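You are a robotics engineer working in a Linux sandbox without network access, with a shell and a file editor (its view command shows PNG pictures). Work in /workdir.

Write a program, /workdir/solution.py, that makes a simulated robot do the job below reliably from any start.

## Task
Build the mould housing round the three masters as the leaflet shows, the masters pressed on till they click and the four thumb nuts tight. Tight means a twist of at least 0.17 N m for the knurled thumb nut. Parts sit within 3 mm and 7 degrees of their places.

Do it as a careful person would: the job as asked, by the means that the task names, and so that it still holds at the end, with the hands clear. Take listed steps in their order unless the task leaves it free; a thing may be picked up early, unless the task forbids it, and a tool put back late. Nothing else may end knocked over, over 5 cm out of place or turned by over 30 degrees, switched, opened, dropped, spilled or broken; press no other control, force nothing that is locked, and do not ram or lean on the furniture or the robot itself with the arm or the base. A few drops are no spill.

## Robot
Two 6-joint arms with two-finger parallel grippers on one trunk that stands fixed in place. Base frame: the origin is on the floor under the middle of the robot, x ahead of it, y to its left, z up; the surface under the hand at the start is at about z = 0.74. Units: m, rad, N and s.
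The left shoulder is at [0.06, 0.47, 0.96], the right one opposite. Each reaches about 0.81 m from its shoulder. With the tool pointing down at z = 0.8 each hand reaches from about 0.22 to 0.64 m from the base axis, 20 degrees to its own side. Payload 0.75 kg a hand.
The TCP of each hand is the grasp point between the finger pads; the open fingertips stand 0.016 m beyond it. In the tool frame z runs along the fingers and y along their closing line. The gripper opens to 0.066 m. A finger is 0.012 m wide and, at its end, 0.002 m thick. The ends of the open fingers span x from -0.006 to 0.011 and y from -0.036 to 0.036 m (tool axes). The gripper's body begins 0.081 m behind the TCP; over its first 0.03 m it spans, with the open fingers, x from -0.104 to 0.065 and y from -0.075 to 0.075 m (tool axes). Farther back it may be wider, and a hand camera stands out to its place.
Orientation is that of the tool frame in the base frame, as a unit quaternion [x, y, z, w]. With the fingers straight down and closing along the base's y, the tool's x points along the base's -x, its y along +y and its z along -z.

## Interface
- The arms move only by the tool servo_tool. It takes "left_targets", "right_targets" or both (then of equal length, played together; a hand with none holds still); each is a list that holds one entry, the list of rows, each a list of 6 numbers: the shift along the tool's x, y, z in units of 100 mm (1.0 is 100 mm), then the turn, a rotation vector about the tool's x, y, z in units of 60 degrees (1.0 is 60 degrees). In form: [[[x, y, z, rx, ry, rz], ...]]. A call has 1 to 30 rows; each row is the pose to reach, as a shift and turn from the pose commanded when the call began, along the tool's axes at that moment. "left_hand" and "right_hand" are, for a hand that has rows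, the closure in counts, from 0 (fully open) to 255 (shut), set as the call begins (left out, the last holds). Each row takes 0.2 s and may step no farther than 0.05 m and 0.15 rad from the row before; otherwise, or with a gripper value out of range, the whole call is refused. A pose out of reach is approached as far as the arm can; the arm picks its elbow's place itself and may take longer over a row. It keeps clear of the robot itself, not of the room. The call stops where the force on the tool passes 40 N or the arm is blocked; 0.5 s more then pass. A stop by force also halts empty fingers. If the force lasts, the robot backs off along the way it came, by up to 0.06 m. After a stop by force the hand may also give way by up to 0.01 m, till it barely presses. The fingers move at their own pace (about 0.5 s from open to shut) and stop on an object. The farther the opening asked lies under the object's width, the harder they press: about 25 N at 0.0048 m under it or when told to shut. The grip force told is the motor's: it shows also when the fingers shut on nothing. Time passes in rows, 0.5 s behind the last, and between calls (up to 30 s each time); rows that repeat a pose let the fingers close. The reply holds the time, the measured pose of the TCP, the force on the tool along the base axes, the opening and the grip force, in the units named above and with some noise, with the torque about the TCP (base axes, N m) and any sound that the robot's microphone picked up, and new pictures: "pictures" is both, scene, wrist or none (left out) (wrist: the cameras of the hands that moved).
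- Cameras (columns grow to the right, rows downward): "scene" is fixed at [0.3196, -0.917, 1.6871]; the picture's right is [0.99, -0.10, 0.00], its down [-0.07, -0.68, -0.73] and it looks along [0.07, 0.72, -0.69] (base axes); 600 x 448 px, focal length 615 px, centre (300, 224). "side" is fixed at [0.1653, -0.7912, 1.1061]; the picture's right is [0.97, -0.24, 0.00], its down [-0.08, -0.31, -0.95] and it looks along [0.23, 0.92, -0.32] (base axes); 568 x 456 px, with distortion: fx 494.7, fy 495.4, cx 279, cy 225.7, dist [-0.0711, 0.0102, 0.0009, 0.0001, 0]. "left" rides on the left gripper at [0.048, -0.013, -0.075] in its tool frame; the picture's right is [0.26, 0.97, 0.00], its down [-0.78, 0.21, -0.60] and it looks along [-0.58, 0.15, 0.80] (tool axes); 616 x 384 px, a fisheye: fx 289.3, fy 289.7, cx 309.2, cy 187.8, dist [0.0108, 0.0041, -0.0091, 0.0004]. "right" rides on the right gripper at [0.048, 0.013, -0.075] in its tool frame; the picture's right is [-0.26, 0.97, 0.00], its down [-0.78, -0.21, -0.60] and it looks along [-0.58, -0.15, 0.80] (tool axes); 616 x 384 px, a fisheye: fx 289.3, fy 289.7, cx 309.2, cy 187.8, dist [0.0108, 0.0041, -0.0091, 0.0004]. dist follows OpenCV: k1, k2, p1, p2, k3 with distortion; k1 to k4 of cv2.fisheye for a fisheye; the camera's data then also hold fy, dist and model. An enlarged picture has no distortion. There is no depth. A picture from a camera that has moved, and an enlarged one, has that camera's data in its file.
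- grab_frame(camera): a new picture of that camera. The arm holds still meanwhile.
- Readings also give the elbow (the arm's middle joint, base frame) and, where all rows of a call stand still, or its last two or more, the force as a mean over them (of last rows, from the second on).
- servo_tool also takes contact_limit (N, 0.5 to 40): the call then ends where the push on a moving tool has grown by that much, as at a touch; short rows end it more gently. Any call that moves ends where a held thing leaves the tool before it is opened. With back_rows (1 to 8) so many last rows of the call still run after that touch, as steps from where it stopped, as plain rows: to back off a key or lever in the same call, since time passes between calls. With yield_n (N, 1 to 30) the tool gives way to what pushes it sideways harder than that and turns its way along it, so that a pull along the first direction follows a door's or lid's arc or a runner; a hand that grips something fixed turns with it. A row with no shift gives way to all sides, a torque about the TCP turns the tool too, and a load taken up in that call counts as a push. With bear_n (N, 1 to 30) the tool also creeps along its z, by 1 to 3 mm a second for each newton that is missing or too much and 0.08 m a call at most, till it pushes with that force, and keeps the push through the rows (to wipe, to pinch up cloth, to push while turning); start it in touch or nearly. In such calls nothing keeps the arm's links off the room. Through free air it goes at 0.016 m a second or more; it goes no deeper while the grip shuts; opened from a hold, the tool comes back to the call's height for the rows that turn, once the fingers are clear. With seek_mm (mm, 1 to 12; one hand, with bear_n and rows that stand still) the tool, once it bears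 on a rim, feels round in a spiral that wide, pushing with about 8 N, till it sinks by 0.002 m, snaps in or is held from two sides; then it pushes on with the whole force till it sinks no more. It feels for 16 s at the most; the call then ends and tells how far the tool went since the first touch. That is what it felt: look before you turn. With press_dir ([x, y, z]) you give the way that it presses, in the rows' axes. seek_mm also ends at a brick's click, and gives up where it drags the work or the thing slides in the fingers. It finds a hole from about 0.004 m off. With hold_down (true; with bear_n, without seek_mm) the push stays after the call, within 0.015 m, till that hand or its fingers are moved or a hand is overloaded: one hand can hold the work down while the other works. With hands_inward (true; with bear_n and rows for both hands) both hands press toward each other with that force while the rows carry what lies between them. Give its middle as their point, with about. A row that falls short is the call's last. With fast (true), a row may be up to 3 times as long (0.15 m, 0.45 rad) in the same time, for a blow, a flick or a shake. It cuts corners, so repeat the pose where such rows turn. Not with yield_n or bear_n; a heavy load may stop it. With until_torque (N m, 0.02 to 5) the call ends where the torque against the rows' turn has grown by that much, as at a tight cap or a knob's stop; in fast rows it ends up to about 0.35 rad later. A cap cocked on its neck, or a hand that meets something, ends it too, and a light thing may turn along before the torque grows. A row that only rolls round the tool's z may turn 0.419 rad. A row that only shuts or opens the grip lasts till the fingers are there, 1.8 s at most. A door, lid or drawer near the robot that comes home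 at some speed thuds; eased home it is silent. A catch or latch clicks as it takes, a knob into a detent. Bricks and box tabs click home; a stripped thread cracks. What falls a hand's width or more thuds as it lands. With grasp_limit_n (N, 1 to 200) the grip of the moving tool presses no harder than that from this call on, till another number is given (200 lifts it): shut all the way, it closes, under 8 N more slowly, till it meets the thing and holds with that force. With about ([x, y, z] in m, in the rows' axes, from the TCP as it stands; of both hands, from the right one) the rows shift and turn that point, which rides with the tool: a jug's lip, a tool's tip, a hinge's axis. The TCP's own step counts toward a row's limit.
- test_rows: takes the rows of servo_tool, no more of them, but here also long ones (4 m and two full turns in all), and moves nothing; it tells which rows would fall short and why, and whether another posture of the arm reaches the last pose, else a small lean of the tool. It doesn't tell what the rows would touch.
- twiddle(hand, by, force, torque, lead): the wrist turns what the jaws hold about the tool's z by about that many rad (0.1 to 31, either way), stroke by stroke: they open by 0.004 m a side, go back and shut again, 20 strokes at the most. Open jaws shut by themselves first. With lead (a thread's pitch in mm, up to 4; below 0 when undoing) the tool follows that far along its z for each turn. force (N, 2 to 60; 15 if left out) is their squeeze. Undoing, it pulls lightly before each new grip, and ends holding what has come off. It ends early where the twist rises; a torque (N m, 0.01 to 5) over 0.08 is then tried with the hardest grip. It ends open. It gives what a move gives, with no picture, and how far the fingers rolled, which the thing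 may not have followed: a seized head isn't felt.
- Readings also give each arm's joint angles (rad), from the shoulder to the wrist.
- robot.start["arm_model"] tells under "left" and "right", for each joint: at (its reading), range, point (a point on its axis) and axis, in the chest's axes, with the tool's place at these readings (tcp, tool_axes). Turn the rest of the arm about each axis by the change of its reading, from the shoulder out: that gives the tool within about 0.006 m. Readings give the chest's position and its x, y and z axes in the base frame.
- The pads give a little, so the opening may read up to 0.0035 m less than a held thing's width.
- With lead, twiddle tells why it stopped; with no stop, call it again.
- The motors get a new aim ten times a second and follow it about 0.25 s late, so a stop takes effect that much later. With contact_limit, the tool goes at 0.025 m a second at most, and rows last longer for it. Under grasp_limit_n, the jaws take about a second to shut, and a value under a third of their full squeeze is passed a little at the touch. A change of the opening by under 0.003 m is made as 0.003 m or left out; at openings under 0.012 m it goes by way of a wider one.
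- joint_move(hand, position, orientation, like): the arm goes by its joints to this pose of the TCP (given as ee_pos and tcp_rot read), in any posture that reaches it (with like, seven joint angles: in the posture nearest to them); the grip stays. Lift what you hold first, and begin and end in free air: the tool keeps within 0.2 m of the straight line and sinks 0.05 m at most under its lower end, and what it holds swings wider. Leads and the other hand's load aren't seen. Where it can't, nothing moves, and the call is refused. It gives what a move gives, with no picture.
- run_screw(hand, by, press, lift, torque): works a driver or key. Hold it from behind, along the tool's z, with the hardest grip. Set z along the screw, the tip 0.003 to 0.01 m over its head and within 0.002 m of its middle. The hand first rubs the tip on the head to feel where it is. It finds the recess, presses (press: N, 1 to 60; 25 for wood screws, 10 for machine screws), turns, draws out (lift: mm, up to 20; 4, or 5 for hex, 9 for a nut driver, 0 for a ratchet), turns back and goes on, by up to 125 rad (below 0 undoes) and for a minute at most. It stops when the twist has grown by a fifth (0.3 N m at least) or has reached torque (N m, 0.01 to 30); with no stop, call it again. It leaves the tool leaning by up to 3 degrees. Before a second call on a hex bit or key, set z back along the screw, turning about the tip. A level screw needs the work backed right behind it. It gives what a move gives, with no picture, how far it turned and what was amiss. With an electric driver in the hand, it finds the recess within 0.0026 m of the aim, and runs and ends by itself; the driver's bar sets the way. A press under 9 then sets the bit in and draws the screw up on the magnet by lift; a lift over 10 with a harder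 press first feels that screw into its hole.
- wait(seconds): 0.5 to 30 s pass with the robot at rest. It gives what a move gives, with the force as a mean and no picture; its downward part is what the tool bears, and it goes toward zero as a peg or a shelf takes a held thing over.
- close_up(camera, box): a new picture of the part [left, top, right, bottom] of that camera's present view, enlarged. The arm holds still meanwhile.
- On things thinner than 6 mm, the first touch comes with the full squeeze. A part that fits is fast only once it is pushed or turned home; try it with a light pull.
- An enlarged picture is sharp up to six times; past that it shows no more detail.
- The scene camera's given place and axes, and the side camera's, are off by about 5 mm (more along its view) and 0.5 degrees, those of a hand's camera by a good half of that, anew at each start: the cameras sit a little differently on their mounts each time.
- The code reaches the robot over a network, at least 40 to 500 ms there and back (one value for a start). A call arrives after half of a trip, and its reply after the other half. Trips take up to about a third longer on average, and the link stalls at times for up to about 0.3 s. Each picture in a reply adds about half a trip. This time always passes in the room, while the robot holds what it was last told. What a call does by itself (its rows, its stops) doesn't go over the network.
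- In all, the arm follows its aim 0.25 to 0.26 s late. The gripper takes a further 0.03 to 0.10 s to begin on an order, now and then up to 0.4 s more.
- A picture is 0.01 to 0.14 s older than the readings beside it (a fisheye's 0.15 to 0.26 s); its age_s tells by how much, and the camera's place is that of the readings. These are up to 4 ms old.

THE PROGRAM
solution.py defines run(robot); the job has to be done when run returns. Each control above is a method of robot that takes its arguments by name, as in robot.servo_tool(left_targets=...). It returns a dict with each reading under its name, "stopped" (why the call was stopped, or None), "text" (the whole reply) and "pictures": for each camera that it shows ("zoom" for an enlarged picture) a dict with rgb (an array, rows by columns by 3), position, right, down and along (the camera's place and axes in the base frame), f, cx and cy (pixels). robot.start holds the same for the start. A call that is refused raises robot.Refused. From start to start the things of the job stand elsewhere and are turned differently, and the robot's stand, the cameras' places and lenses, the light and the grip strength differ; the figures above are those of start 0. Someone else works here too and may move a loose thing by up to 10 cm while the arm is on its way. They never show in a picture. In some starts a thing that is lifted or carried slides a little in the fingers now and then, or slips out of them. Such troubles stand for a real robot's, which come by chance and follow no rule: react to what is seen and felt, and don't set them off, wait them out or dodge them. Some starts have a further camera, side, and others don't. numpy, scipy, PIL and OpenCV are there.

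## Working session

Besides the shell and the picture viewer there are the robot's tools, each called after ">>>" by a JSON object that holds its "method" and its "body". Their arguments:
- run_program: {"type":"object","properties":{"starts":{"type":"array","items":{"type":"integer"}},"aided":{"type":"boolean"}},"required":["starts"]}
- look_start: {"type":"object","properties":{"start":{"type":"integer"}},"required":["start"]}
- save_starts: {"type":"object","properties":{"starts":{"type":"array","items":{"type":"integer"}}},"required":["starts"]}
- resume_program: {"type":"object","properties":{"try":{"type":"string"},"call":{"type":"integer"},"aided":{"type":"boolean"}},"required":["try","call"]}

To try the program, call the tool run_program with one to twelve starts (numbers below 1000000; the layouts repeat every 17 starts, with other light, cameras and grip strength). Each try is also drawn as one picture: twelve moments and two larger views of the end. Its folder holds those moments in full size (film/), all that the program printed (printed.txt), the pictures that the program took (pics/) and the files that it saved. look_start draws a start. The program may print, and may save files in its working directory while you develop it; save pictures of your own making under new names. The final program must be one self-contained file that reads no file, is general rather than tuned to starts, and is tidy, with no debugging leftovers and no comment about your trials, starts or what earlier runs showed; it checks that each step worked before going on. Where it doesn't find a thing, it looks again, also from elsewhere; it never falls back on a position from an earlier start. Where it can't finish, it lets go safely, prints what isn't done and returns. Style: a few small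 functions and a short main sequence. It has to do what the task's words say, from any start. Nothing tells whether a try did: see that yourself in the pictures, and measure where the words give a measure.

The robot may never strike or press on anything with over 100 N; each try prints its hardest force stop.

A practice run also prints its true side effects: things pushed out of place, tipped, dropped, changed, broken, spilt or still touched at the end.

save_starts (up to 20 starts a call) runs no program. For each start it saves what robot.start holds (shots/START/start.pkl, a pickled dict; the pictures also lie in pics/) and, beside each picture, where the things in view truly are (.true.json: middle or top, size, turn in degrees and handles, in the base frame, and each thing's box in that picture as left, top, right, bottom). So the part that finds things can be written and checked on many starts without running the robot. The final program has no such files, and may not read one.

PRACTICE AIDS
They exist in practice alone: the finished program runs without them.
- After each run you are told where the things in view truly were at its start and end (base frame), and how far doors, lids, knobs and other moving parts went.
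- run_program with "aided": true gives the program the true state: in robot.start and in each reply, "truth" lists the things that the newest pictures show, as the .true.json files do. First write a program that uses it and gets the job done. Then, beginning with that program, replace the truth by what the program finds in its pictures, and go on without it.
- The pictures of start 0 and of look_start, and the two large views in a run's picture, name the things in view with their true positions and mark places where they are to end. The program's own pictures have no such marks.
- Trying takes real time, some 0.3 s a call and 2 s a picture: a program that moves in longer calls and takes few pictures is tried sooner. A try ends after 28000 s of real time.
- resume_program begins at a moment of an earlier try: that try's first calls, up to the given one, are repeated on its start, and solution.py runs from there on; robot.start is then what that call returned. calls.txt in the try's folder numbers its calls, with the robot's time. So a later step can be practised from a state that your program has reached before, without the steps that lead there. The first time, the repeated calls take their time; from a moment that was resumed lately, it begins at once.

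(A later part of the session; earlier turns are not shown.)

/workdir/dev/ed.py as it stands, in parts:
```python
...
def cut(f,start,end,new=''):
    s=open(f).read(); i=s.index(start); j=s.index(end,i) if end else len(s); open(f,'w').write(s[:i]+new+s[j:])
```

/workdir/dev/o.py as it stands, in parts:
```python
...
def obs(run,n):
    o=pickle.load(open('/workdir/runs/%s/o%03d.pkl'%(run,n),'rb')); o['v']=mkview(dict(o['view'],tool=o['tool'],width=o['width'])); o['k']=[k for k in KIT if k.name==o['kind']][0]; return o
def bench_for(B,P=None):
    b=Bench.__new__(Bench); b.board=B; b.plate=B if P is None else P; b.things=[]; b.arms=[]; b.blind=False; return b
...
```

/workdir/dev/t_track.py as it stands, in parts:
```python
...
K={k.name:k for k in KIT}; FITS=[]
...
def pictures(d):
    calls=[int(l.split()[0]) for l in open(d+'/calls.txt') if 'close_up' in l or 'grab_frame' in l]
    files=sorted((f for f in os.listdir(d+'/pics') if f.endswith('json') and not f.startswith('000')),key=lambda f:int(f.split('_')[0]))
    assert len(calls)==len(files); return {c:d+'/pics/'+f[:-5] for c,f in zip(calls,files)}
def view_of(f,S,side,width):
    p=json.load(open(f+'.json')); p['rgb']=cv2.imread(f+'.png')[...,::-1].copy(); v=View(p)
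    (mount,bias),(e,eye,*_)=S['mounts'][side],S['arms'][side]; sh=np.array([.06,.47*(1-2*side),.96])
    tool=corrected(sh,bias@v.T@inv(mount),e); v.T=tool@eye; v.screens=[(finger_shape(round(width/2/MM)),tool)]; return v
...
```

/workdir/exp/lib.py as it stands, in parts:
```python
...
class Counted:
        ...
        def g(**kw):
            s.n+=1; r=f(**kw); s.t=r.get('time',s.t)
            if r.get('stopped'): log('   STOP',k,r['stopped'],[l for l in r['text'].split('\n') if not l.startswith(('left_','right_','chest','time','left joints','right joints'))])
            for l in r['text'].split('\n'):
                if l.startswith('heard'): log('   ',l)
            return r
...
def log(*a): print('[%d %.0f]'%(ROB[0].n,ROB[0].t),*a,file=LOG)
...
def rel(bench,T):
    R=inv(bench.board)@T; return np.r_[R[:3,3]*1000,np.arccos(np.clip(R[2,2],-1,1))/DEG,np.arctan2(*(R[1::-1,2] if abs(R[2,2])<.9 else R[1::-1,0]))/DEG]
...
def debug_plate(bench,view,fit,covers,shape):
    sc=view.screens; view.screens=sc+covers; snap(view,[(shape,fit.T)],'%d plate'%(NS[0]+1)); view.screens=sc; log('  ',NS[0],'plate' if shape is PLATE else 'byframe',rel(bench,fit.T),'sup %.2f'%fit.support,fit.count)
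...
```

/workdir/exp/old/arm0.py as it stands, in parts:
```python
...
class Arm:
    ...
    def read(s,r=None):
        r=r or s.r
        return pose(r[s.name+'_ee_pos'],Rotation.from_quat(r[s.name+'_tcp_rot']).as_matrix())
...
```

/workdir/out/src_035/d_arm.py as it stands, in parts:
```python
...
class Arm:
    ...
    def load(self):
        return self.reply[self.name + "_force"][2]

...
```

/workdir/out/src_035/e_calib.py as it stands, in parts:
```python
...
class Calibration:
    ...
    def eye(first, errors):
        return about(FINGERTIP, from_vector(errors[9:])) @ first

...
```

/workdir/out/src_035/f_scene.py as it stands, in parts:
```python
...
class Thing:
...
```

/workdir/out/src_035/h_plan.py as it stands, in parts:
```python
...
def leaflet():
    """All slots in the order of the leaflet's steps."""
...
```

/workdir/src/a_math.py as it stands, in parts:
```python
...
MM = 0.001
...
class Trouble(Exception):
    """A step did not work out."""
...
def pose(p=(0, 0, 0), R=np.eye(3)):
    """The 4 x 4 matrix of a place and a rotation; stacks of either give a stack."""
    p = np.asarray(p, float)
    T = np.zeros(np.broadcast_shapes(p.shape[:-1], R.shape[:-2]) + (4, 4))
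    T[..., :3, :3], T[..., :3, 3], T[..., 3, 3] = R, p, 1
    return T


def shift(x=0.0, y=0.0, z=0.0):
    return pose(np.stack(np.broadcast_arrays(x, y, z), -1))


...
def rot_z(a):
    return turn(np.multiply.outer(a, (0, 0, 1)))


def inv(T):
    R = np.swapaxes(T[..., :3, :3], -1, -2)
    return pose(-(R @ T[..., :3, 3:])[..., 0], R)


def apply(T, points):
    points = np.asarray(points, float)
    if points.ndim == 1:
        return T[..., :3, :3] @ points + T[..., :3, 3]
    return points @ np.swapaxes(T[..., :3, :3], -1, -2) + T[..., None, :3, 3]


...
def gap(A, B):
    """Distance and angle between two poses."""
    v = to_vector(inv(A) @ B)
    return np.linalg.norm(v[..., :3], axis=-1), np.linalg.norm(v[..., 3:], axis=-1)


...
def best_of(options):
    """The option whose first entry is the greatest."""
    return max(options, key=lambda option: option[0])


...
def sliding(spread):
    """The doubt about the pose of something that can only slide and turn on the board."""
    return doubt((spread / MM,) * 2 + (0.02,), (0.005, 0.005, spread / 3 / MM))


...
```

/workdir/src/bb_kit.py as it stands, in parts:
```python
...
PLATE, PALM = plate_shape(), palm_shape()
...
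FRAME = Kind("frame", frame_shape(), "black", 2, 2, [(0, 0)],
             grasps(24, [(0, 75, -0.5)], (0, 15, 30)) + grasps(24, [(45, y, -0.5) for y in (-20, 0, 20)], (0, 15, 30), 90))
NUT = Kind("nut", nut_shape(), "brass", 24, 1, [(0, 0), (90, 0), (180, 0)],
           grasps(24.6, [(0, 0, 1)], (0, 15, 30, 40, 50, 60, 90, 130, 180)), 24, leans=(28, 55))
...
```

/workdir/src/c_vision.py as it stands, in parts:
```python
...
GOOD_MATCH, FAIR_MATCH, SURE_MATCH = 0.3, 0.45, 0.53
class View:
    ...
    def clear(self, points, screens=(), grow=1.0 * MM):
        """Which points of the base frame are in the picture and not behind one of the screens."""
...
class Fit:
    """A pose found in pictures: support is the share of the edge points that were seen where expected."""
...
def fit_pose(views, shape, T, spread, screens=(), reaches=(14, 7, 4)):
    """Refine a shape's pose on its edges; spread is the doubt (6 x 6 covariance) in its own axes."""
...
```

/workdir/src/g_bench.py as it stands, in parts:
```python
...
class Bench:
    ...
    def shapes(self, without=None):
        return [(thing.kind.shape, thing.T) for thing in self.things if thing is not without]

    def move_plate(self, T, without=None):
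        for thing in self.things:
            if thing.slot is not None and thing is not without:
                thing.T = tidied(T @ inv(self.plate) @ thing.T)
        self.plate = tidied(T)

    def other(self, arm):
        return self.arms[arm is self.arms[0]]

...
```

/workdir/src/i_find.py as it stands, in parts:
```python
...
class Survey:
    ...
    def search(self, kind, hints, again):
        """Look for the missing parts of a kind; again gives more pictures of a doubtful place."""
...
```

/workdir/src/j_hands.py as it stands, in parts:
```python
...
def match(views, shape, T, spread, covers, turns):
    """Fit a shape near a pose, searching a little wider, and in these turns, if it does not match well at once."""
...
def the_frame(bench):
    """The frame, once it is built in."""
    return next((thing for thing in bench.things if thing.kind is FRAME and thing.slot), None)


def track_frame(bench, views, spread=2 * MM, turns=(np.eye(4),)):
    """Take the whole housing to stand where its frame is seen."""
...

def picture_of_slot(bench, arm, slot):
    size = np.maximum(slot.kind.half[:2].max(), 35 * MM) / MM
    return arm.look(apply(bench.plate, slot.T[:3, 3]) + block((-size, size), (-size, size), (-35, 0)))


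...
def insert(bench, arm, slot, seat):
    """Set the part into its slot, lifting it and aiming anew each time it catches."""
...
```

```bash
cd /workdir; ls runs | tail -5; ls runs/037_start95 | grep -v -E "^[so][0-9]" ; grep -n -E "byframe|plate|THREAD|=== slot|TROUBLE|TIGHT" runs/037_start95/log.txt | cut -c1-150 | head -120; cat dev/o.py; sed -n 1,48p src/g_bench.py; sed -n 108,126p src/a_math.py; grep -n "track_plate\|track_frame" src/*.py
```

```text
035_start97
035_start98
035_start99
036_start95
037_start95
calls.txt
film
film.png
log.txt
pics
printed.txt
solution.py
state12.pkl
state13.pkl
state14.pkl
state15.pkl
state16.pkl
steps.txt
survey1143.pkl
survey1677.pkl
1:[1034 1228] === slot 12 nut
7:[1050 1248]    4 byframe [ -0.7   1.1  47.5   0.1 179.6] sup 0.77 48
8:[1050 1248]    5 plate [-1.  1. -0.  0. -0.] sup 0.67 73
11:[1065 1260]    7 byframe [  0.    1.   47.5   0.1 179.6] sup 0.74 21
12:[1065 1260]     THREAD air off 0.41 side 0.35 up 0.22 depth -2.2 theta 16 xyz [-0.5  0.2  2.2] tilt 2.4 load 1.1 ([0.614, 0.017, 0.827], 1)
16:[1084 1273]    9 byframe [ -0.2   1.3  47.5   0.1 179.5] sup 0.72 21
17:[1084 1273]     THREAD touch off 4.17 side -3.64 up 2.03 depth -1.0 theta 17 xyz [4.  0.2 1.6] tilt 1.0 load 1.2 ([0.618, 0.016, 0.827], 2)
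20:[1105 1290] TROUBLE command:1589 < step:1598 < step:2388 < sink:1626 < onto_stud:1885 < onto_stud:2437 < insert:1918 < carry:2220 < seat:2235 < fil
21:[1143 1356]    10 byframe [ -0.3   2.7  47.5   0.1 179.5] sup 0.61 1438
22:[1143 1356]    11 plate [ 0.2  1.3 -0.   0.  -0.4] sup 0.71 1376
26:[1153 1383]    12 byframe [ -0.5   1.3  47.5   0.1 179.5] sup 0.64 402
27:[1153 1383]    13 plate [ 0.9  3.1 -0.   0.  -0.9] sup 0.45 138
35:[1323 1659]    TIGHT idle 0.100: 31 21 6 -18 27 turned 1949 right span 38 lean 48
37:[1328 1666] === slot 13 nut
43:[1351 1703]    25 byframe [ -1.4   4.   47.5   0.1 178.3] sup 0.47 100
44:[1351 1703]    26 plate [-0.2  3.5 -0.   0.  -2. ] sup 0.44 127
47:[1361 1711]    28 byframe [ -1.3   8.8  47.5   0.1 177.9] sup 0.89 79
48:[1361 1711]     THREAD air off 5.00 side -1.91 up 4.62 depth -1.9 theta 11 xyz [ 0.  -4.6  2.8] tilt 0.2 load 3.1 ([0.619, 0.169, 0.826], 3)
52:[1406 1745]    30 byframe [ -1.6  10.5  47.5   0.1 177.8] sup 0.86 67
53:[1406 1745]     THREAD touch off 0.85 side 0.79 up 0.33 depth 3.4 theta 11 xyz [-1.1 -0.5 -3.3] tilt 5.3 load 2.8 ([0.618, 0.174, 0.821], 10)
57:[1439 1770]    32 byframe [ -1.1   8.5  47.5   0.1 177.8] sup 0.83 62
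58:[1439 1770]     THREAD touch off 5.33 side 3.98 up 3.54 depth -7.5 theta 10 xyz [-4.2  1.8  8. ] tilt 3.9 load -3.3 ([0.615, 0.174, 0.832], 6)
61:[1481 1802]    34 byframe [ -1.8   7.6  47.5   0.1 177.7] sup 0.87 76
62:[1481 1802]     THREAD touch off 1.42 side 1.20 up -0.77 depth 2.8 theta 9 xyz [-0.2  1.2 -2.8] tilt 2.5 load 2.0 ([0.618, 0.173, 0.822], 4)
65:[1514 1826]    36 byframe [ -1.7   6.9  47.5   0.1 177.8] sup 0.86 81
66:[1514 1826]     THREAD touch off 6.16 side 3.18 up 5.28 depth -7.4 theta 11 xyz [-4.5  2.1  8.3] tilt 0.3 load -4.9 ([0.614, 0.174, 0.832], 1)
69:[1518 1829]    38 byframe [ -1.4   9.7  47.5   0.1 177.7] sup 0.54 102
70:[1518 1829]    39 plate [ 0.   7.6 -0.   0.  -2.2] sup 0.51 128
73:[1533 1840]    41 byframe [ -2.    5.9  47.5   0.1 177.8] sup 0.83 74
74:[1533 1840]     THREAD air off 3.71 side 3.35 up -1.60 depth -1.9 theta 10 xyz [1.  3.7 1.6] tilt 0.7 load 1.3 ([0.618, 0.171, 0.826], 1)
78:[1567 1866]    43 byframe [ -2.1   5.6  47.5   0.1 177.7] sup 0.86 78
79:[1567 1866]     THREAD touch off 2.28 side 2.21 up -0.57 depth -2.1 theta 10 xyz [0.3 2.4 2. ] tilt 1.1 load 1.7 ([0.618, 0.169, 0.827], 2)
83:[1604 1893]    45 byframe [ -1.8   4.4  47.5   0.1 177.7] sup 0.92 77
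84:[1604 1893]     THREAD touch off 1.69 side 1.35 up 1.01 depth -2.3 theta 10 xyz [-0.9  1.2  2.4] tilt 0.9 load 3.4 ([0.617, 0.167, 0.827], 2)
87:[1629 1912]    47 byframe [ -2.2   4.   47.5   0.1 177.6] sup 0.87 78
88:[1629 1912]     THREAD touch off 0.51 side 0.50 up 0.13 depth -1.9 theta 10 xyz [0.1 0.5 1.9] tilt 0.9 load 2.2 ([0.618, 0.166, 0.827], 2)
90:[1636 1918]    48 byframe [ -1.3   4.2  47.5   0.1 177.7] sup 0.77 96
91:[1636 1918]    49 plate [ 0.7  3.1 -0.   0.  -2.2] sup 0.54 80
93:[1637 1918] TROUBLE seat:2245 < fill:2253 < persist:2302 the nut is not seen in its place
94:[1670 1978]    51 byframe [ -1.5  -3.5  47.5   0.1 177.8] sup 0.68 1277
95:[1670 1978]    52 plate [-0.2 -2.2 -0.   0.  -2.2] sup 0.72 1121
111:[1738 2085]    61 byframe [ -0.5  -3.6  47.5   0.1 177.8] sup 0.74 93
112:[1738 2085]    62 plate [ 0.6 -2.2 -0.   0.  -2.1] sup 0.64 70
115:[1752 2096]    64 byframe [ -0.   -2.9  47.5   0.1 177.8] sup 0.74 86
116:[1752 2096]     THREAD air off 0.22 side 0.03 up 0.21 depth -0.4 theta 71 xyz [-0.3 -0.1  0.3] tilt 0.2 load 3.0 ([0.618, 0.161, 0.825], 0)
120:[1790 2124]    66 byframe [  1.6  -3.3  47.5   0.1 177.8] sup 0.70 98
121:[1790 2124]     THREAD touch off 7.09 side -1.07 up 7.01 depth -7.9 theta 70 xyz [-5.1  0.4  9.3] tilt 1.1 load -4.7 ([0.615, 0.161, 0.835], 1)
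125:[1831 2155]    68 byframe [  1.3  -2.5  47.5   0.1 177.4] sup 0.76 86
126:[1831 2155]     THREAD touch off 0.14 side 0.04 up 0.13 depth 0.7 theta 71 xyz [ 0.7  0.1 -0.1] tilt 0.4 load 4.4 ([0.62, 0.161, 0.825], 0)
128:[1839 2161]    69 byframe [  1.4  -2.9  47.5   0.1 177.4] sup 0.73 201
129:[1839 2161]    70 plate [ 2.5 -1.4 -0.   0.  -2.6] sup 0.00 0
132:[1849 2174]    72 byframe [  0.7  -3.1  47.5   0.1 177.3] sup 0.63 295
133:[1849 2174]    73 plate [ 1.7 -1.4 -0.   0.  -2.7] sup 0.65 61
161:[1951 2379]    TIGHT idle 0.100: -3 -3 -1 -3 -2 -1 -8 -3 -3 -9 -1 -4 -3 9 7 9 25 22 18 34 turned 2453 left span 98 lean 35
167:[1964 2390] === slot 14 nut
173:[1981 2411]    86 byframe [ -0.1  -4.7  47.5   0.1 176.9] sup 0.74 241
174:[1981 2411]    87 plate [ 1.  -4.  -0.   0.  -3.2] sup 0.87 251
177:[1990 2418]    89 byframe [ -0.1  -4.7  47.5   0.1 176.9] sup 0.77 168
178:[1990 2418]     THREAD air off 4.15 side 0.22 up 4.14 depth -3.1 theta 58 xyz [-0.2 -0.4  5.2] tilt 0.5 load 1.5 ([0.522, 0.013, 0.83], 0)
181:[2012 2433]    91 byframe [ -0.3  -4.4  47.5   0.1 177.1] sup 0.80 139
182:[2012 2433]     THREAD touch off 0.14 side -0.14 up 0.03 depth -0.2 theta 58 xyz [-0.2  0.   0.1] tilt 1.1 load 2.1 ([0.522, 0.014, 0.825], 0)
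184:[2018 2438]    92 byframe [ -0.7  -4.   47.5   0.1 176.8] sup 0.77 213
185:[2018 2438]    93 plate [ 0.2 -3.2 -0.   0.  -3.2] sup 0.89 157
188:[2026 2450]    95 byframe [  0.2  -4.3  47.5   0.1 177. ] sup 0.72 256
189:[2026 2450]    96 plate [ 1.1 -3.7 -0.   0.  -3.1] sup 0.90 136
198:[2100 2642]    TIGHT idle 0.120: -3 1 -6 0 0 15 12 21 15 13 3 17 17 16 31 turned 2229 right span 90 lean 42
200:[2105 2649] === slot 15 nut
212:[2157 2718]    113 byframe [  0.3  -2.   47.5   0.1 176.7] sup 0.71 171
213:[2157 2718]    114 plate [ 1.7 -0.8 -0.   0.  -3.2] sup 0.88 209
216:[2176 2732]    116 byframe [  1.   -1.9  47.5   0.1 176.7] sup 0.81 107
217:[2176 2732]     THREAD air off 3.07 side 0.07 up 3.07 depth -3.6 theta 45 xyz [-0.3  0.1  4.7] tilt 0.6 load 1.0 ([0.532, 0.166, 0.829], 0)
220:[2193 2744]    118 byframe [  1.   -2.4  47.5   0.1 176.6] sup 0.81 106
221:[2193 2744]     THREAD touch off 0.12 side 0.06 up 0.11 depth -1.0 theta 45 xyz [-0.6  0.2  0.8] tilt 0.2 load 3.7 ([0.531, 0.166, 0.825], 0)
223:[2200 2750]    119 byframe [  1.   -2.5  47.5   0.1 176.6] sup 0.84 138
224:[2200 2750]    120 plate [ 2.2 -1.1 -0.   0.  -3.3] sup 0.91 122
227:[2210 2764]    122 byframe [  0.9  -2.3  47.5   0.1 176.6] sup 0.78 89
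228:[2210 2764]    123 plate [ 2.2 -1.  -0.   0.  -3.3] sup 0.91 122
237:[2267 2859]    TIGHT idle 0.105: 0 0 1 2 -2 2 -5 -3 1 12 14 14 22 18 26 turned 2309 left span 167 lean 0
exec(open('/workdir/dev/sv.py').read())
def obs(run,n):
    o=pickle.load(open('/workdir/runs/%s/o%03d.pkl'%(run,n),'rb')); o['v']=mkview(dict(o['view'],tool=o['tool'],width=o['width'])); o['k']=[k for k in KIT if k.name==o['kind']][0]; return o
def bench_for(B,P=None):
    b=Bench.__new__(Bench); b.board=B; b.plate=B if P is None else P; b.things=[]; b.arms=[]; b.blind=False; return b
def survey(f):
    D=pickle.load(open('/workdir/runs/'+f,'rb')); b=bench_for(D['board'],D['plate']); S=Survey(b); S.add([mkview(d) for d in D['views']]); return b,S,D
def rel(B,T):
    R=inv(B)@T; return np.r_[R[:3,3]*1000,np.arccos(np.clip(R[2,2],-1,1))/DEG,np.arctan2(*(R[1::-1,2] if abs(R[2,2])<.9 else R[1::-1,0]))/DEG]


# ---------------------------------------------------------------- moving about

class Bench:
    """The two arms and what is known of the things before them."""

    def __init__(self, robot):
        self.robot, self.sounds = robot, []
        self.arms = [Arm(self, name) for name in ("left", "right")]
        self.things, self.slots, self.blind, self.calibration = [], leaflet(), True, None
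        self.board = self.plate = shift(0.47, 0, PLATE_HEIGHT)

    def shapes(self, without=None):
        return [(thing.kind.shape, thing.T) for thing in self.things if thing is not without]

    def move_plate(self, T, without=None):
        for thing in self.things:
            if thing.slot is not None and thing is not without:
                thing.T = tidied(T @ inv(self.plate) @ thing.T)
        self.plate = tidied(T)

    def other(self, arm):
        return self.arms[arm is self.arms[0]]

    def relief(self, *without, also=()):
        held = [arm.held for arm in self.arms]
        things = [thing for thing in self.things if thing not in without and thing not in held]
        return Relief(self.board, self.plate, things + list(also), self.leaflet_edge(), self.blind)

    def leaflet_edge(self):
        """How far the hands may go toward the leaflet, all along the board: farther where a part lies out there."""
        y = np.arange(-0.6, 0.6, 0.01)
        edge = np.full_like(y, LEAFLET_EDGE * MM)
        for thing in self.things:
            x, middle = apply(inv(self.board), thing.T[:3, 3])[:2]
            edge = np.maximum(edge, min(x + 0.035, 0.21) - 0.4 * np.maximum(abs(y - middle) - 0.03, 0))
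        return y, edge


def screens(bench, T, thing=None):
    """What may hide a thing at a pose: the racks, other things close to it, and the fingers that hold it."""
    near = [t for t in bench.things if t is not thing and np.linalg.norm(t.T[:3, 3] - T[:3, 3]) < 0.13]
    hands = [(arm.fingers, arm.tool) for arm in bench.arms if thing and arm.held is thing]
    return [(t.kind.shape, t.T) for t in near] + [(FITTINGS, bench.board)] + hands


def load_points(arm):
def best_of(options):
    """The option whose first entry is the greatest."""
    return max(options, key=lambda option: option[0])


def doubt(shift_mm, turn_deg):
    """Covariance of a pose from its standard deviations, one for all axes or one for each."""
    return np.diag(np.r_[np.ones(3) * shift_mm * MM, np.ones(3) * turn_deg * DEG] ** 2)


def sliding(spread):
    """The doubt about the pose of something that can only slide and turn on the board."""
    return doubt((spread / MM,) * 2 + (0.02,), (0.005, 0.005, spread / 3 / MM))


def seen_from(T, spread):
    """A covariance given along the base's axes, along those of a pose."""
    turned = np.kron(np.eye(2), T[:3, :3].T)
    return turned @ spread @ turned.T
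src/i_find.py:168:        track_plate(bench, best_views(views, bench.plate[:3, 3]), 12 * MM, rot_z(np.arange(-20, 21, 5) * DEG))
src/j_hands.py:153:def track_frame(bench, views, spread=2 * MM, turns=(np.eye(4),)):
src/j_hands.py:172:def track_plate(bench, views, spread=2 * MM, turns=(np.eye(4),)):
src/j_hands.py:175:    rough = track_frame(bench, views, spread, turns) if frame else Fit(bench.plate)
src/j_hands.py:194:    track_plate(bench, views)
src/j_hands.py:318:    track_frame(bench, [picture_of_slot(bench, arm, slot)])
```

```bash
cd /workdir; cp -r src out/src_037; python3 - <<'E'
import sys; sys.path.insert(0,'dev')
from ed import *
f='src/j_hands.py'
cut(f,'def track_frame(','def picture_of_slot(','''def frame_fits(bench, views, spread, turns):
    """All the poses near the expected one in which the frame matches, as the plate's rim can pass for it."""
    frame = the_frame(bench)
    covers = bench.shapes(frame)
    fits = [match(views, FRAME.shape, frame.T, sliding(spread), covers, turns)]
    for x, y in np.mgrid[-8:9:4, -8:9:4].reshape(2, -1).T * MM if len(views) < 3 else ():
        fit = fit_pose(views, FRAME.shape, frame.T @ shift(x, y), sliding(spread), covers, (14, 7, 4))
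        if all(gap(fit.T, other.T)[0] > 1.5 * MM or fit.support > other.support + 0.05 for other in fits):
            fits.append(fit)
    return fits


def plate_under(bench, views, seen):
    """The plate's best fit under a frame that is seen at a pose, within the play that the frame has on the studs."""
    moved = seen @ inv(the_frame(bench).T)
    covers = [(thing.kind.shape, moved @ thing.T if thing.slot else thing.T) for thing in bench.things]
    expected = moved @ bench.plate
    centred = expected @ shift(*apply(inv(expected), seen[:3, 3])[:2])
    starts = [expected] + [centred @ shift(x, y) for x in (-MM, MM) for y in (-MM, MM)]
    fits = [fit_pose(views, PLATE, T, sliding(MM), covers, (7, 4)) for T in starts]
    options = [(fit.support + 0.04 * (fit is fits[0]), fit) for fit in fits if gap(fit.T, centred)[0] < 2.6 * MM]
    return best_of(options + [(0, Fit(expected, count=fits[0].count))])[1]


def track_housing(bench, views, spread, turns):
    """Take the housing to stand where its frame and its plate match best together; gives the frame's fit."""
    frame, options = the_frame(bench), []
    fits = frame_fits(bench, views, spread, turns)
    for above in (fit for fit in fits if fit.trusted):
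        below = plate_under(bench, views, above.T)
        support = np.average([above.support, below.support, 0.3], weights=[above.count, below.count, 10])
        options.append((support - 6 * gap(above.T, frame.T)[0], above, below))
    debug_options(bench, options)
    if not options:
        return fits[0]
    _, above, below = best_of(options)
    debug_plate(bench, views[-1], above, bench.shapes(frame), FRAME.shape)
    bench.move_plate(above.T @ inv(frame.T) @ bench.plate)
    debug_plate(bench, views[-1], below, bench.shapes(), PLATE)
    if below.trusted:
        bench.move_plate(below.T, frame)
    return above


def track_plate(bench, views, spread=2 * MM, turns=(np.eye(4),)):
    """Measure anew where the plate stands, as it can slide."""
    frame = the_frame(bench)
    rough = track_housing(bench, views, spread, turns) if frame else Fit(bench.plate)
    if rough.trusted:
        return
    fit = match(views, PLATE, bench.plate, sliding(spread), bench.shapes(), turns)
    debug_plate(bench, views[-1], fit, bench.shapes(), PLATE)
    if fit.trusted:
        bench.move_plate(fit.T)
    if max(rough.support, fit.support) < GOOD_MATCH and (rough if frame else fit).count > 40:
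        raise Trouble("the base plate is not where it was")


''')
E
cat >> exp/lib.py <<'E'
def debug_options(bench,options):
    if len(options)>1: log('    OPTIONS',' | '.join('%.2f %s %.2f/%d %.2f/%d'%(s,rel(bench,a.T)[:2],a.support,a.count,b.support,b.count) for s,a,b in sorted(options,key=lambda o:-o[0])[:3]))
E
cat dev/sv.py | head -30
cat > dev/t_track2.py <<'E'
exec(open('/workdir/dev/t_track.py').read().split("if __name__")[0])
import time
d='/workdir/runs/037_start95'; P=pictures(d) if 0 else None
calls=[int(l.split()[0]) for l in open(d+'/calls.txt') if 'close_up' in l or 'grab_frame' in l]
files=sorted((f for f in os.listdir(d+'/pics') if f.endswith('json')),key=lambda f:int(f.split('_')[0]))
print(len(calls),len(files),calls[:5],files[:8]); 
E
python3 dev/t_track2.py; head -3 runs/037_start95/calls.txt | cut -c1-200
```

```text
import sys; sys.path.insert(0,'/workdir/dev')
from common import *
import glob,os
g=load_src(*sorted(os.path.relpath(f,'/workdir') for f in glob.glob('/workdir/src/[a-p]*.py')))
globals().update({k:v for k,v in g.items() if not k.startswith('__')})
STARTS=[0,1,2,3,4,6,7,8,9,10,15,16]
def mkview(d):
    v=View.__new__(View); v.__dict__.update(d); v.slopes={}; v.screens=[(finger_shape(round(d.get('width',.066)/2/MM)),d['tool'])]; return v
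def load(s):
    D=pickle.load(open('/workdir/runs/024_start%d/survey.pkl'%s,'rb')); return [mkview(d) for d in D['views']],D['board'],D['truth'],D
KN={'egg':EGG,'cone':CONE,'crystal':CRYSTAL,'post':POST,'long':LONG_WALL,'short':SHORT_WALL,'frame':FRAME,'nut':NUT}
def truths(T,B):
    fr=[t for t in T if 'frame' in t['name']][0]['centre']; P=np.array([fr[0]-.04,fr[1]-.23,.763]); out=[]
    for t in T:
        k=[v for n,v in KN.items() if n in t['name']]
        if not k: continue
        p=np.array(t['centre'])-P
        if not any(o[0] is k[0] and np.linalg.norm(o[1]-p)<.005 for o in out): out.append((k[0],p,t['yaw'],t['tilt']))
    return out
312 168 [4, 6, 8, 10, 12] ['1092_zoom.json', '1094_zoom.json', '1105_zoom.json', '1107_zoom.json', '1108_zoom.json', '1122_zoom.json', '1123_zoom.json', '1141_zoom.json']
1 4.7 s servo_tool
2 5.5 s joint_move
3 7.1 s servo_tool
```

```bash
cd /workdir; cat > dev/t_track2.py <<'E'
exec(open('/workdir/dev/t_track.py').read().split("if __name__")[0])
import time
d='/workdir/runs/037_start95'
calls=[int(l.split()[0]) for l in open(d+'/calls.txt') if 'close_up' in l or 'grab_frame' in l]
files=sorted((f for f in os.listdir(d+'/pics') if f.endswith('json')),key=lambda f:int(f.split('_')[0]))
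calls=[c for c in calls if c>1034]
print(len(calls),len(files),calls[:9],files[:9],files[-3:],calls[-3:])
E
python3 dev/t_track2.py; ls runs/037_start95/*.jpg runs/037_start95/o*.pkl 2>/dev/null | wc -l; sed -n 36,48p runs/037_start95/log.txt | cut -c1-200
```

```text
167 168 [1036, 1047, 1049, 1050, 1064, 1065, 1083, 1084, 1116] ['1092_zoom.json', '1094_zoom.json', '1105_zoom.json', '1107_zoom.json', '1108_zoom.json', '1122_zoom.json', '1123_zoom.json', '1141_zoom.json', '1142_zoom.json'] ['2321_zoom.json', '2329_zoom.json', '2344_zoom.json'] [2247, 2255, 2270]
214
[1326 1662]    21 nut  fit [ 42.  -79.8  57.3   0.2   0.1] sup 0.71 88 change [ 0.4 -1.5  0.4 -0.   0.  -0. ]
[1328 1666] === slot 13 nut
[1328 1666]  plan nut [-120. -188.   -5.    0.    1.]  cost 3.4 left angle 30 w 25 cpu 21
[1331 1677]    22 nut  fit [-120.5 -188.    -5.8    0.3    1.4] sup 0.44 67 change [-0.1 -0.4 -0.3 -0.3 -0.1 -0. ]
[1346 1690]    23 nut held fit [-122.3 -185.6   28.7    0.3  136.4] sup 0.48 54 change [-0.   0.1  0.5  0.1  0.6 -0. ]
[1346 1690]    seat left lean 30 [45.  75.  62.1]
[1350 1703]    24 nut held fit [ 25.4  92.   85.    2.5 134.1] sup 0.32 55 change [ 0.3 -0.   0.2 -0.1 -2.7  0. ]
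[1351 1703]    25 byframe [ -1.4   4.   47.5   0.1 178.3] sup 0.47 100
[1351 1703]    26 plate [-0.2  3.5 -0.   0.  -2. ] sup 0.44 127
[1359 1711]     gate h 2.8 stray 0.46 load 3.1 w 23.5
[1360 1711]    27 nut held fit [ 48.5  78.9  64.8   0.2 133.2] sup 0.35 56 change [-0.   0.  -0.2  0.   0.1 -0. ]
[1361 1711]    28 byframe [ -1.3   8.8  47.5   0.1 177.9] sup 0.89 79
[1361 1711]     THREAD air off 5.00 side -1.91 up 4.62 depth -1.9 theta 11 xyz [ 0.  -4.6  2.8] tilt 0.2 load 3.1 ([0.619, 0.169, 0.826], 3)
```

```bash
cd /workdir; cat > dev/t_track2.py <<'E'
exec(open('/workdir/dev/t_track.py').read().split("if __name__")[0])
import time
OPT=[]; g['debug_options']=lambda b,o:OPT.extend(o)
d='/workdir/runs/037_start95'
calls=[int(l.split()[0]) for l in open(d+'/calls.txt') if 'close_up' in l or 'grab_frame' in l]
files=sorted((f for f in os.listdir(d+'/pics') if f.endswith('json')),key=lambda f:int(f.split('_')[0]))
P={c:d+'/pics/'+f[:-5] for c,f in zip([c for c in calls if c>1034],files[1:])}
L=open(d+'/log.txt').read().split('\n'); S=pickle.load(open(d+'/state12.pkl','rb'))
x=S['cal'][0]; B=pose(x[:3])@rot_z(x[3]); slots=leaflet()
relation=inv(S['plate'])@[T for n,T,s in S['things'] if n=='frame'][0]; plate=S['plate']
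have=sorted(int(f[1:4]) for f in os.listdir(d) if re.match(r'o\d+.pkl',f))
for i,l in enumerate(L):
    m=re.match(r'\[(\d+) \d+\]\s+(\d+) byframe (.*)',l)
    if not m or int(l.split()[-1])>1000: continue
    c,n=int(m[1]),int(m[2]); pre='held' in L[i-1]
    k=n-1 if pre else min(h for h in have if h>n); o=obs(d.split('/')[-1],k)
    fs=[P[c]] if 'zoom' in P[c] else [P[c-1],P[c]]
    side=np.argmin([gap(view_of(fs[0],S,s,o['width']).T,o['v'].T)[0] for s in (0,1)])
    views=[view_of(f,S,side,o['width']) for f in fs]
    b=bench_for(B,plate); b.things=[Thing(K[a],T) for a,T in o['things']]+[Thing(NUT,o['T'])]
    for t in b.things[:-1]:
        if gap(t.T,o['plate'])[0]<.12 and t.T[2,3]>.77: t.slot=1; t.T=plate@inv(o['plate'])@t.T
    fr=the_frame(b); fr.T=plate@relation; FITS.clear(); OPT.clear(); t0=time.time(); f0=fr.T
    try: track_plate(b,views)
    except Trouble as e: print('TROUBLE',e)
    plate=b.plate; relation=inv(plate)@fr.T
    print(c,n,'%.1fs'%(time.time()-t0),'frame',rel(B,fr.T)[[0,1,4]],'plate',rel(B,plate)[[0,1,4]],'old',m[3][:14],' | '.join('%.2f %s %.2f/%d %.2f/%d'%(s,rel(B,a.T)[:2],a.support,a.count,bb.support,bb.count) for s,a,bb in sorted(OPT,key=lambda o:-o[0])[:4]),flush=True)
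E
python3 dev/t_track2.py
```

```text
1050 4 0.4s frame [ -0.7   1.1 179.6] plate [-1.  1. -0.] old [ -0.7   1.1   0.68 [-0.7  1.1] 0.77/48 0.67/73
1065 7 0.3s frame [ -0.7   1.1 179.6] plate [-1.  1. -0.] old [  0.    1.    
1084 9 0.3s frame [ -0.7   1.1 179.6] plate [-1.  1. -0.] old [ -0.2   1.3   
1153 12 1.1s frame [ -0.5   1.3 179.5] plate [-0.7  1.2 -0.2] old [ -0.5   1.3   0.58 [-0.5  1.3] 0.65/394 0.42/143 | 0.53 [-0.5 -2. ] 0.56/415 0.53/147 | 0.37 [-0.4  9.4] 0.49/376 0.26/151
1351 25 0.7s frame [ -1.9  -3.8 177.8] plate [-0.4 -2.1 -2.1] old [ -1.4   4.    0.78 [-1.9 -3.8] 0.81/93 0.84/153 | 0.59 [-0.1 -3.9] 0.51/96 0.75/112 | 0.48 [-1.2 11.3] 0.63/113 0.48/143 | 0.45 [-1.4  4. ] 0.47/105 0.48/138
1361 28 0.7s frame [ -1.8  -4.  177.8] plate [-0.3 -2.4 -2.1] old [ -1.3   8.8   0.85 [-1.8 -4. ] 0.81/50 0.96/75 | 0.64 [ -2.  -11.5] 0.71/50 0.72/65 | 0.53 [-1.5  2. ] 0.59/62 0.59/80 | 0.36 [ 5.4 -4.3] 0.54/66 0.31/83
1406 30 0.9s frame [ -2.2  -3.9 177.8] plate [-0.7 -2.2 -2.1] old [ -1.6  10.5   0.89 [-2.2 -3.9] 0.92/54 0.96/70 | 0.80 [-2.  0.] 0.74/52 0.96/70 | 0.61 [-2.3 -7. ] 0.63/63 0.66/102 | 0.61 [-1.9  4. ] 0.72/56 0.65/78
1439 32 0.7s frame [ -1.7  -4.2 177.8] plate [ 0.  -2.6 -2.1] old [ -1.1   8.5   0.87 [-1.7 -4.2] 0.89/54 0.96/63 | 0.61 [-1.4  0. ] 0.68/54 0.65/68 | 0.57 [-1.8 -7.7] 0.59/64 0.62/100 | 0.54 [-1.3  4.6] 0.65/58 0.58/77
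1481 34 0.8s frame [ -2.2  -3.8 177.8] plate [-0.7 -2.1 -2.1] old [ -1.8   7.6   0.87 [-2.2 -3.8] 0.88/78 0.96/63 | 0.80 [-2.1 -0.1] 0.77/73 0.96/63 | 0.64 [-1.9  3.9] 0.75/76 0.67/69 | 0.59 [-2.4 -8.1] 0.65/89 0.61/119
1514 36 0.6s frame [ -2.1  -3.8 177.8] plate [-0.7 -2.3 -2.1] old [ -1.7   6.9   0.89 [-2.1 -3.8] 0.91/80 0.96/64 | 0.80 [-2.  -0.2] 0.77/77 0.97/62 | 0.64 [-1.7  6.9] 0.84/81 0.60/73 | 0.55 [ -2.4 -10.8] 0.61/99 0.59/117
1518 38 0.5s frame [ -1.9  -3.9 177.7] plate [-0.3 -2.4 -2.1] old [ -1.4   9.7   0.82 [-1.9 -3.9] 0.82/96 0.86/124 | 0.68 [-1.8 -1.8] 0.51/99 0.88/118 | 0.44 [-1.7  3.4] 0.45/98 0.53/124
1533 41 0.7s frame [ -2.3  -3.9 177.8] plate [-0.6 -2.4 -2.1] old [ -2.    5.9   0.86 [-2.3 -3.9] 0.86/68 0.96/64 | 0.68 [-2.4 -6.5] 0.72/73 0.72/61 | 0.63 [-2.2  0.1] 0.72/71 0.64/69 | 0.61 [-2.   5.8] 0.83/72 0.57/80
1567 43 0.8s frame [ -2.3  -3.7 177.9] plate [-0.8 -2.2 -2.2] old [ -2.1   5.6   0.86 [-2.3 -3.7] 0.85/75 0.96/68 | 0.71 [-2.6 -7. ] 0.81/70 0.71/65 | 0.66 [-2.3  0.1] 0.78/72 0.63/73 | 0.63 [-2.   5.6] 0.86/76 0.57/81
1604 45 0.8s frame [ -2.1  -3.6 177.7] plate [-0.6 -2.2 -2.2] old [ -1.8   4.4   0.89 [-2.1 -3.6] 0.92/70 0.96/69 | 0.71 [-2.3 -6.7] 0.81/72 0.70/65 | 0.70 [-2.3 -9.6] 0.82/71 0.71/62 | 0.66 [-1.8  4.4] 0.92/76 0.57/81
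1629 47 0.8s frame [ -2.5  -3.6 177.7] plate [-0.9 -2.2 -2.2] old [ -2.2   4.    0.87 [-2.5 -3.6] 0.86/69 0.96/69 | 0.69 [-2.6 -6.2] 0.79/72 0.69/66 | 0.69 [-2.7 -9.5] 0.80/69 0.71/62 | 0.65 [-2.2  4. ] 0.87/77 0.57/81
1636 48 0.7s frame [ -1.2  -2.5 178.2] plate [ 0.5 -2.8 -2.1] old [ -1.3   4.2   0.72 [-1.2 -2.5] 0.58/90 0.95/84 | 0.64 [-1.7 -4.3] 0.84/83 0.50/84 | 0.59 [-1.2  4.2] 0.75/97 0.54/79 | 0.49 [ -1.5 -10.5] 0.63/74 0.46/89
1738 61 0.3s frame [ -0.4  -3.6 177.8] plate [ 0.3 -2.  -2.4] old [ -0.5  -3.6   0.67 [-0.4 -3.6] 0.75/93 0.63/70
1752 64 0.4s frame [  0.   -2.9 177.8] plate [ 0.8 -1.2 -2.4] old [ -0.   -2.9   0.69 [ 0.  -2.9] 0.74/86 0.00/0 | 0.42 [-7.8 -2.6] 0.49/92 0.44/40 | 0.40 [ 8.5 -3.2] 0.48/72 0.00/0
1790 66 0.4s frame [  1.6  -3.3 177.8] plate [ 1.8 -1.8 -2.4] old [  1.6  -3.3   0.65 [ 1.6 -3.3] 0.70/98 0.65/59
1831 68 0.4s frame [  1.4  -2.5 177.4] plate [ 1.6 -1.  -2.8] old [  1.3  -2.5   0.70 [ 1.4 -2.5] 0.75/86 0.00/0 | 0.44 [-6.6 -2.2] 0.50/93 0.52/38 | 0.43 [11.7 -3. ] 0.52/71 0.00/0
1839 69 0.7s frame [  1.5  -2.9 177.4] plate [ 1.7 -1.4 -2.8] old [  1.4  -2.9   0.70 [ 1.5 -2.9] 0.73/202 0.00/0 | 0.45 [ 1.2 -8.7] 0.52/199 0.05/12 | 0.42 [1.8 5.3] 0.47/239 0.00/0
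1849 72 0.8s frame [  0.7  -3.1 177.3] plate [ 1.5 -1.2 -2.9] old [  0.7  -3.1   0.62 [ 0.7 -3.1] 0.63/294 0.66/60
1981 86 0.9s frame [ -0.1  -4.7 176.9] plate [ 1.  -4.  -3.2] old [ -0.1  -4.7   0.79 [-0.1 -4.7] 0.74/241 0.87/253 | 0.75 [ 0.1 -2.2] 0.65/221 0.87/256 | 0.62 [-0.2 -7. ] 0.66/247 0.65/242 | 0.52 [0.3 3.3] 0.63/212 0.52/252
1990 89 0.8s frame [ -0.   -4.7 176.9] plate [ 1.  -4.1 -3.2] old [ -0.1  -4.7   0.83 [-0.  -4.7] 0.77/167 0.91/191 | 0.69 [-0.2 -7.7] 0.71/186 0.72/197 | 0.65 [ 0.1 -1.6] 0.73/159 0.64/191 | 0.64 [0.5 4.4] 0.80/125 0.65/186
2012 91 0.8s frame [ -0.2  -4.4 177.1] plate [ 0.8 -3.8 -3.1] old [ -0.3  -4.4   0.85 [-0.2 -4.4] 0.80/139 0.91/192 | 0.72 [-0.4 -7.5] 0.75/155 0.75/187 | 0.66 [-0.  -1.1] 0.78/125 0.64/197 | 0.64 [0.3 4.7] 0.82/104 0.64/191
2018 92 0.8s frame [ -0.6  -4.  176.8] plate [ 0.2 -3.2 -3.2] old [ -0.7  -4.    0.81 [-0.6 -4. ] 0.77/212 0.89/156 | 0.75 [-0.5 -1.6] 0.69/213 0.88/173 | 0.62 [-0.8 -7.8] 0.67/235 0.61/157 | 0.60 [-0.2  3.9] 0.69/193 0.62/154
2026 95 0.9s frame [  0.2  -4.2 177. ] plate [ 1.1 -3.7 -3.1] old [  0.2  -4.3   0.77 [ 0.2 -4.2] 0.73/257 0.90/136 | 0.62 [ 0.  -7.8] 0.60/286 0.75/133 | 0.60 [ 0.4 -0.4] 0.64/240 0.61/144 | 0.54 [0.6 3.5] 0.60/238 0.58/148
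2157 113 0.8s frame [  0.3  -2.  176.7] plate [ 1.7 -0.8 -3.2] old [  0.3  -2.    0.78 [ 0.3 -2. ] 0.71/171 0.88/210 | 0.71 [0.5 0.9] 0.58/174 0.89/208 | 0.55 [ 0.1 -7. ] 0.61/149 0.54/199 | 0.53 [ -0.2 -11.4] 0.62/144 0.55/193
2176 116 0.8s frame [  1.   -1.9 176.7] plate [ 2.2 -0.7 -3.2] old [  1.   -1.9   0.84 [ 1.  -1.9] 0.80/107 0.93/126 | 0.76 [1.2 0.6] 0.66/118 0.92/129 | 0.62 [ 0.7 -8.1] 0.69/105 0.65/118 | 0.60 [ 0.6 -9.7] 0.68/108 0.65/115
2193 118 0.7s frame [  1.1  -2.4 176.6] plate [ 2.2 -1.2 -3.2] old [  1.   -2.4   0.85 [ 1.1 -2.4] 0.81/107 0.93/125 | 0.77 [1.3 0.4] 0.68/114 0.93/128 | 0.62 [ 0.8 -9.2] 0.71/101 0.66/117 | 0.55 [1.7 7.9] 0.67/131 0.58/159
2200 119 0.7s frame [  1.   -2.5 176.6] plate [ 2.2 -1.1 -3.3] old [  1.   -2.5   0.85 [ 1.  -2.5] 0.83/139 0.91/122 | 0.76 [1.3 0.7] 0.69/156 0.92/121 | 0.57 [ 0.7 -9.2] 0.66/153 0.58/131 | 0.57 [1.7 8.4] 0.75/152 0.54/139
2210 122 0.7s frame [  0.9  -2.3 176.6] plate [ 2.2 -1.  -3.3] old [  0.9  -2.3   0.82 [ 0.9 -2.3] 0.78/89 0.90/123 | 0.72 [ 2.8 -2.4] 0.54/88 0.88/133 | 0.71 [ 1.  -0.8] 0.51/90 0.92/120 | 0.55 [1.4 5.5] 0.61/83 0.61/117
```

```bash
cd /workdir; sed -i 's/gap(fit.T, centred)\[0\] < 2.6 \* MM/gap(fit.T, centred)[0] < 2.8 * MM/' src/j_hands.py; sed -i "s/^g\['debug_plate'\]=.*/&; g['debug_options']=lambda b,o:None/" dev/t_track.py; time python3 dev/t_track.py '035_start*' > out/tt.txt; wc -l out/tt.txt; grep -c TROUBLE out/tt.txt; python3 - <<'E'
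import re,numpy as np
r=[]
for l in open('/workdir/out/tt.txt'):
    m=re.search(r'nut side (\S+) up (\S+)',l)
    if m:
        r.append((float(m[1]),float(m[2])))
        if np.hypot(*r[-1])>0.7: print(l[:210].strip(), m[0])
r=np.array(r); print(len(r),r.mean(0),r.std(0))
E
```

```text
167 out/tt.txt
0
start101 13 127 post th 10 0.76/101 0.90/87 plate [-2.8  1.6 -0.6] old [-2.9  1.6  0.   0.  -0.6] sup 0.89 93 stud-frame [1.6 1.3] nut side -3.0 up 8.9 nut side -3.0 up 8.9
start101 13 137 post th 33 0.48/241 0.30/134 plate [-5.8  2.2 -0.4] old [-4.   2.3  0.   0.  -0.6] sup 0.43 135 stud-frame [1.5 1.5] nut side -0.6 up 1.9 nut side -0.6 up 1.9
start101 13 140 hold th 49 0.48/293 0.27/77 plate [-3.9  4.8 -0.6] old [-4.8  2.5  0.   0.  -1.1] sup 0.30 98 stud-frame [1.5 1.5] nut side 2.9 up 0.6 nut side 2.9 up 0.6
start101 14 156 post th  6 0.83/316 0.84/278 plate [-5.4  0.5 -0.2] old [-5.5  0.5  0.   0.  -0.2] sup 0.84 257 stud-frame [1.2 1.3] nut side -1.1 up -2.1 nut side -1.1 up -2.1
start101 14 171 post th 12 0.52/181 0.77/83 plate [-4.7 -0.4 -0.2] old [-4.9 -0.3 -0.   0.  -0.1] sup 0.79 67 stud-frame [1.2 1.2] nut side 1.4 up -2.9 nut side 1.4 up -2.9
start101 14 186 post th 12 0.63/166 0.83/83 plate [-6.6 -1.7 -0.9] old [-6.7 -1.6 -0.   0.  -0.9] sup 0.82 66 stud-frame [1. 1.] nut side 0.3 up -0.8 nut side 0.3 up -0.8
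_start90 14 138 post th 10 0.87/159 0.95/40 plate [-1.2 -0.5  0.3] old [-1.4 -0.4  0.   0.   0.4] sup 0.88 58 stud-frame [1.6 1.4] nut side -7.8 up -0.3 nut side -7.8 up -0.3
_start90 14 148 post th 52 0.74/316 0.73/132 plate [-0.3  0.   0.3] old [-0.3 -0.1  0.   0.   0.3] sup 0.76 154 stud-frame [1.5 1.9] nut side -5.4 up 1.7 nut side -5.4 up 1.7
_start90 14 153 hold th 23 0.73/90 0.93/92 plate [-0.6 -0.9  0.4] old [-0.6 -0.9  0.   0.   0.4] sup 0.95 87 stud-frame [1.3 1.3] nut side -5.2 up -1.6 nut side -5.2 up -1.6
_start90 14 170 post th 54 0.63/384 0.70/77 plate [-0.4 -0.6  0.5] old [-1.1 -0.9 -0.   0.   0. ] sup 0.68 77 stud-frame [1.9 1.5] nut side 1.8 up -2.4 nut side 1.8 up -2.4
_start90 14 173 hold th 26 0.69/72 0.93/69 plate [-0.1 -1.   0.4] old [-0.1 -1.  -0.   0.   0.4] sup 0.95 64 stud-frame [1.4 1.4] nut side -1.8 up -4.8 nut side -1.8 up -4.8
_start95 12 106 post th 12 0.63/86 plate [0.2 0.5 0.3] old [ 0.3  0.5 -0.   0.   0.3] sup 0.63 85 stud-frame [-0.3 -0. ] nut side 0.6 up 0.6 nut side 0.6 up 0.6
_start95 12 109 hold th 60 0.53/383 0.48/145 plate [-0.1 -2.2 -0. ] old [-0.1 -2.8 -0.1  0.   0. ] sup 0.50 144 stud-frame [-0.5 -2.3] nut side -1.2 up 0.3 nut side -1.2 up 0.3
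_start96 14 135 post th 34 0.68/175 0.90/177 plate [ 0.4 -2.7 -0.8] old [ 0.4 -2.7 -0.   0.  -0.8] sup 0.91 157 stud-frame [0.3 0.9] nut side -2.3 up 4.2 nut side -2.3 up 4.2
_start96 15 164 post th  7 0.83/186 0.88/121 plate [-0.8 -4.8 -1.5] old [-0.8 -5.2  0.   0.  -1.5] sup 0.86 60 stud-frame [1.1 1. ] nut side -0.6 up -2.9 nut side -0.6 up -2.9
_start99 13 121 post th 22 0.66/286 0.89/75 plate [ 2.3 -1.3  0.5] old [ 2.2 -1.3  0.   0.   0.4] sup 0.83 85 stud-frame [1.4 1.6] nut side -6.6 up -2.7 nut side -6.6 up -2.7
_start99 13 131 post th 34 0.66/254 0.77/138 plate [ 2.6 -1.1  0.4] old [ 2.6 -1.1 -0.   0.   0.4] sup 0.76 142 stud-frame [1.4 1.6] nut side 7.5 up -5.2 nut side 7.5 up -5.2
107 [-0.2         0.03738318] [1.52640314 1.35450259]
real	2m13.170s
user	2m10.448s
sys	0m0.450s
```

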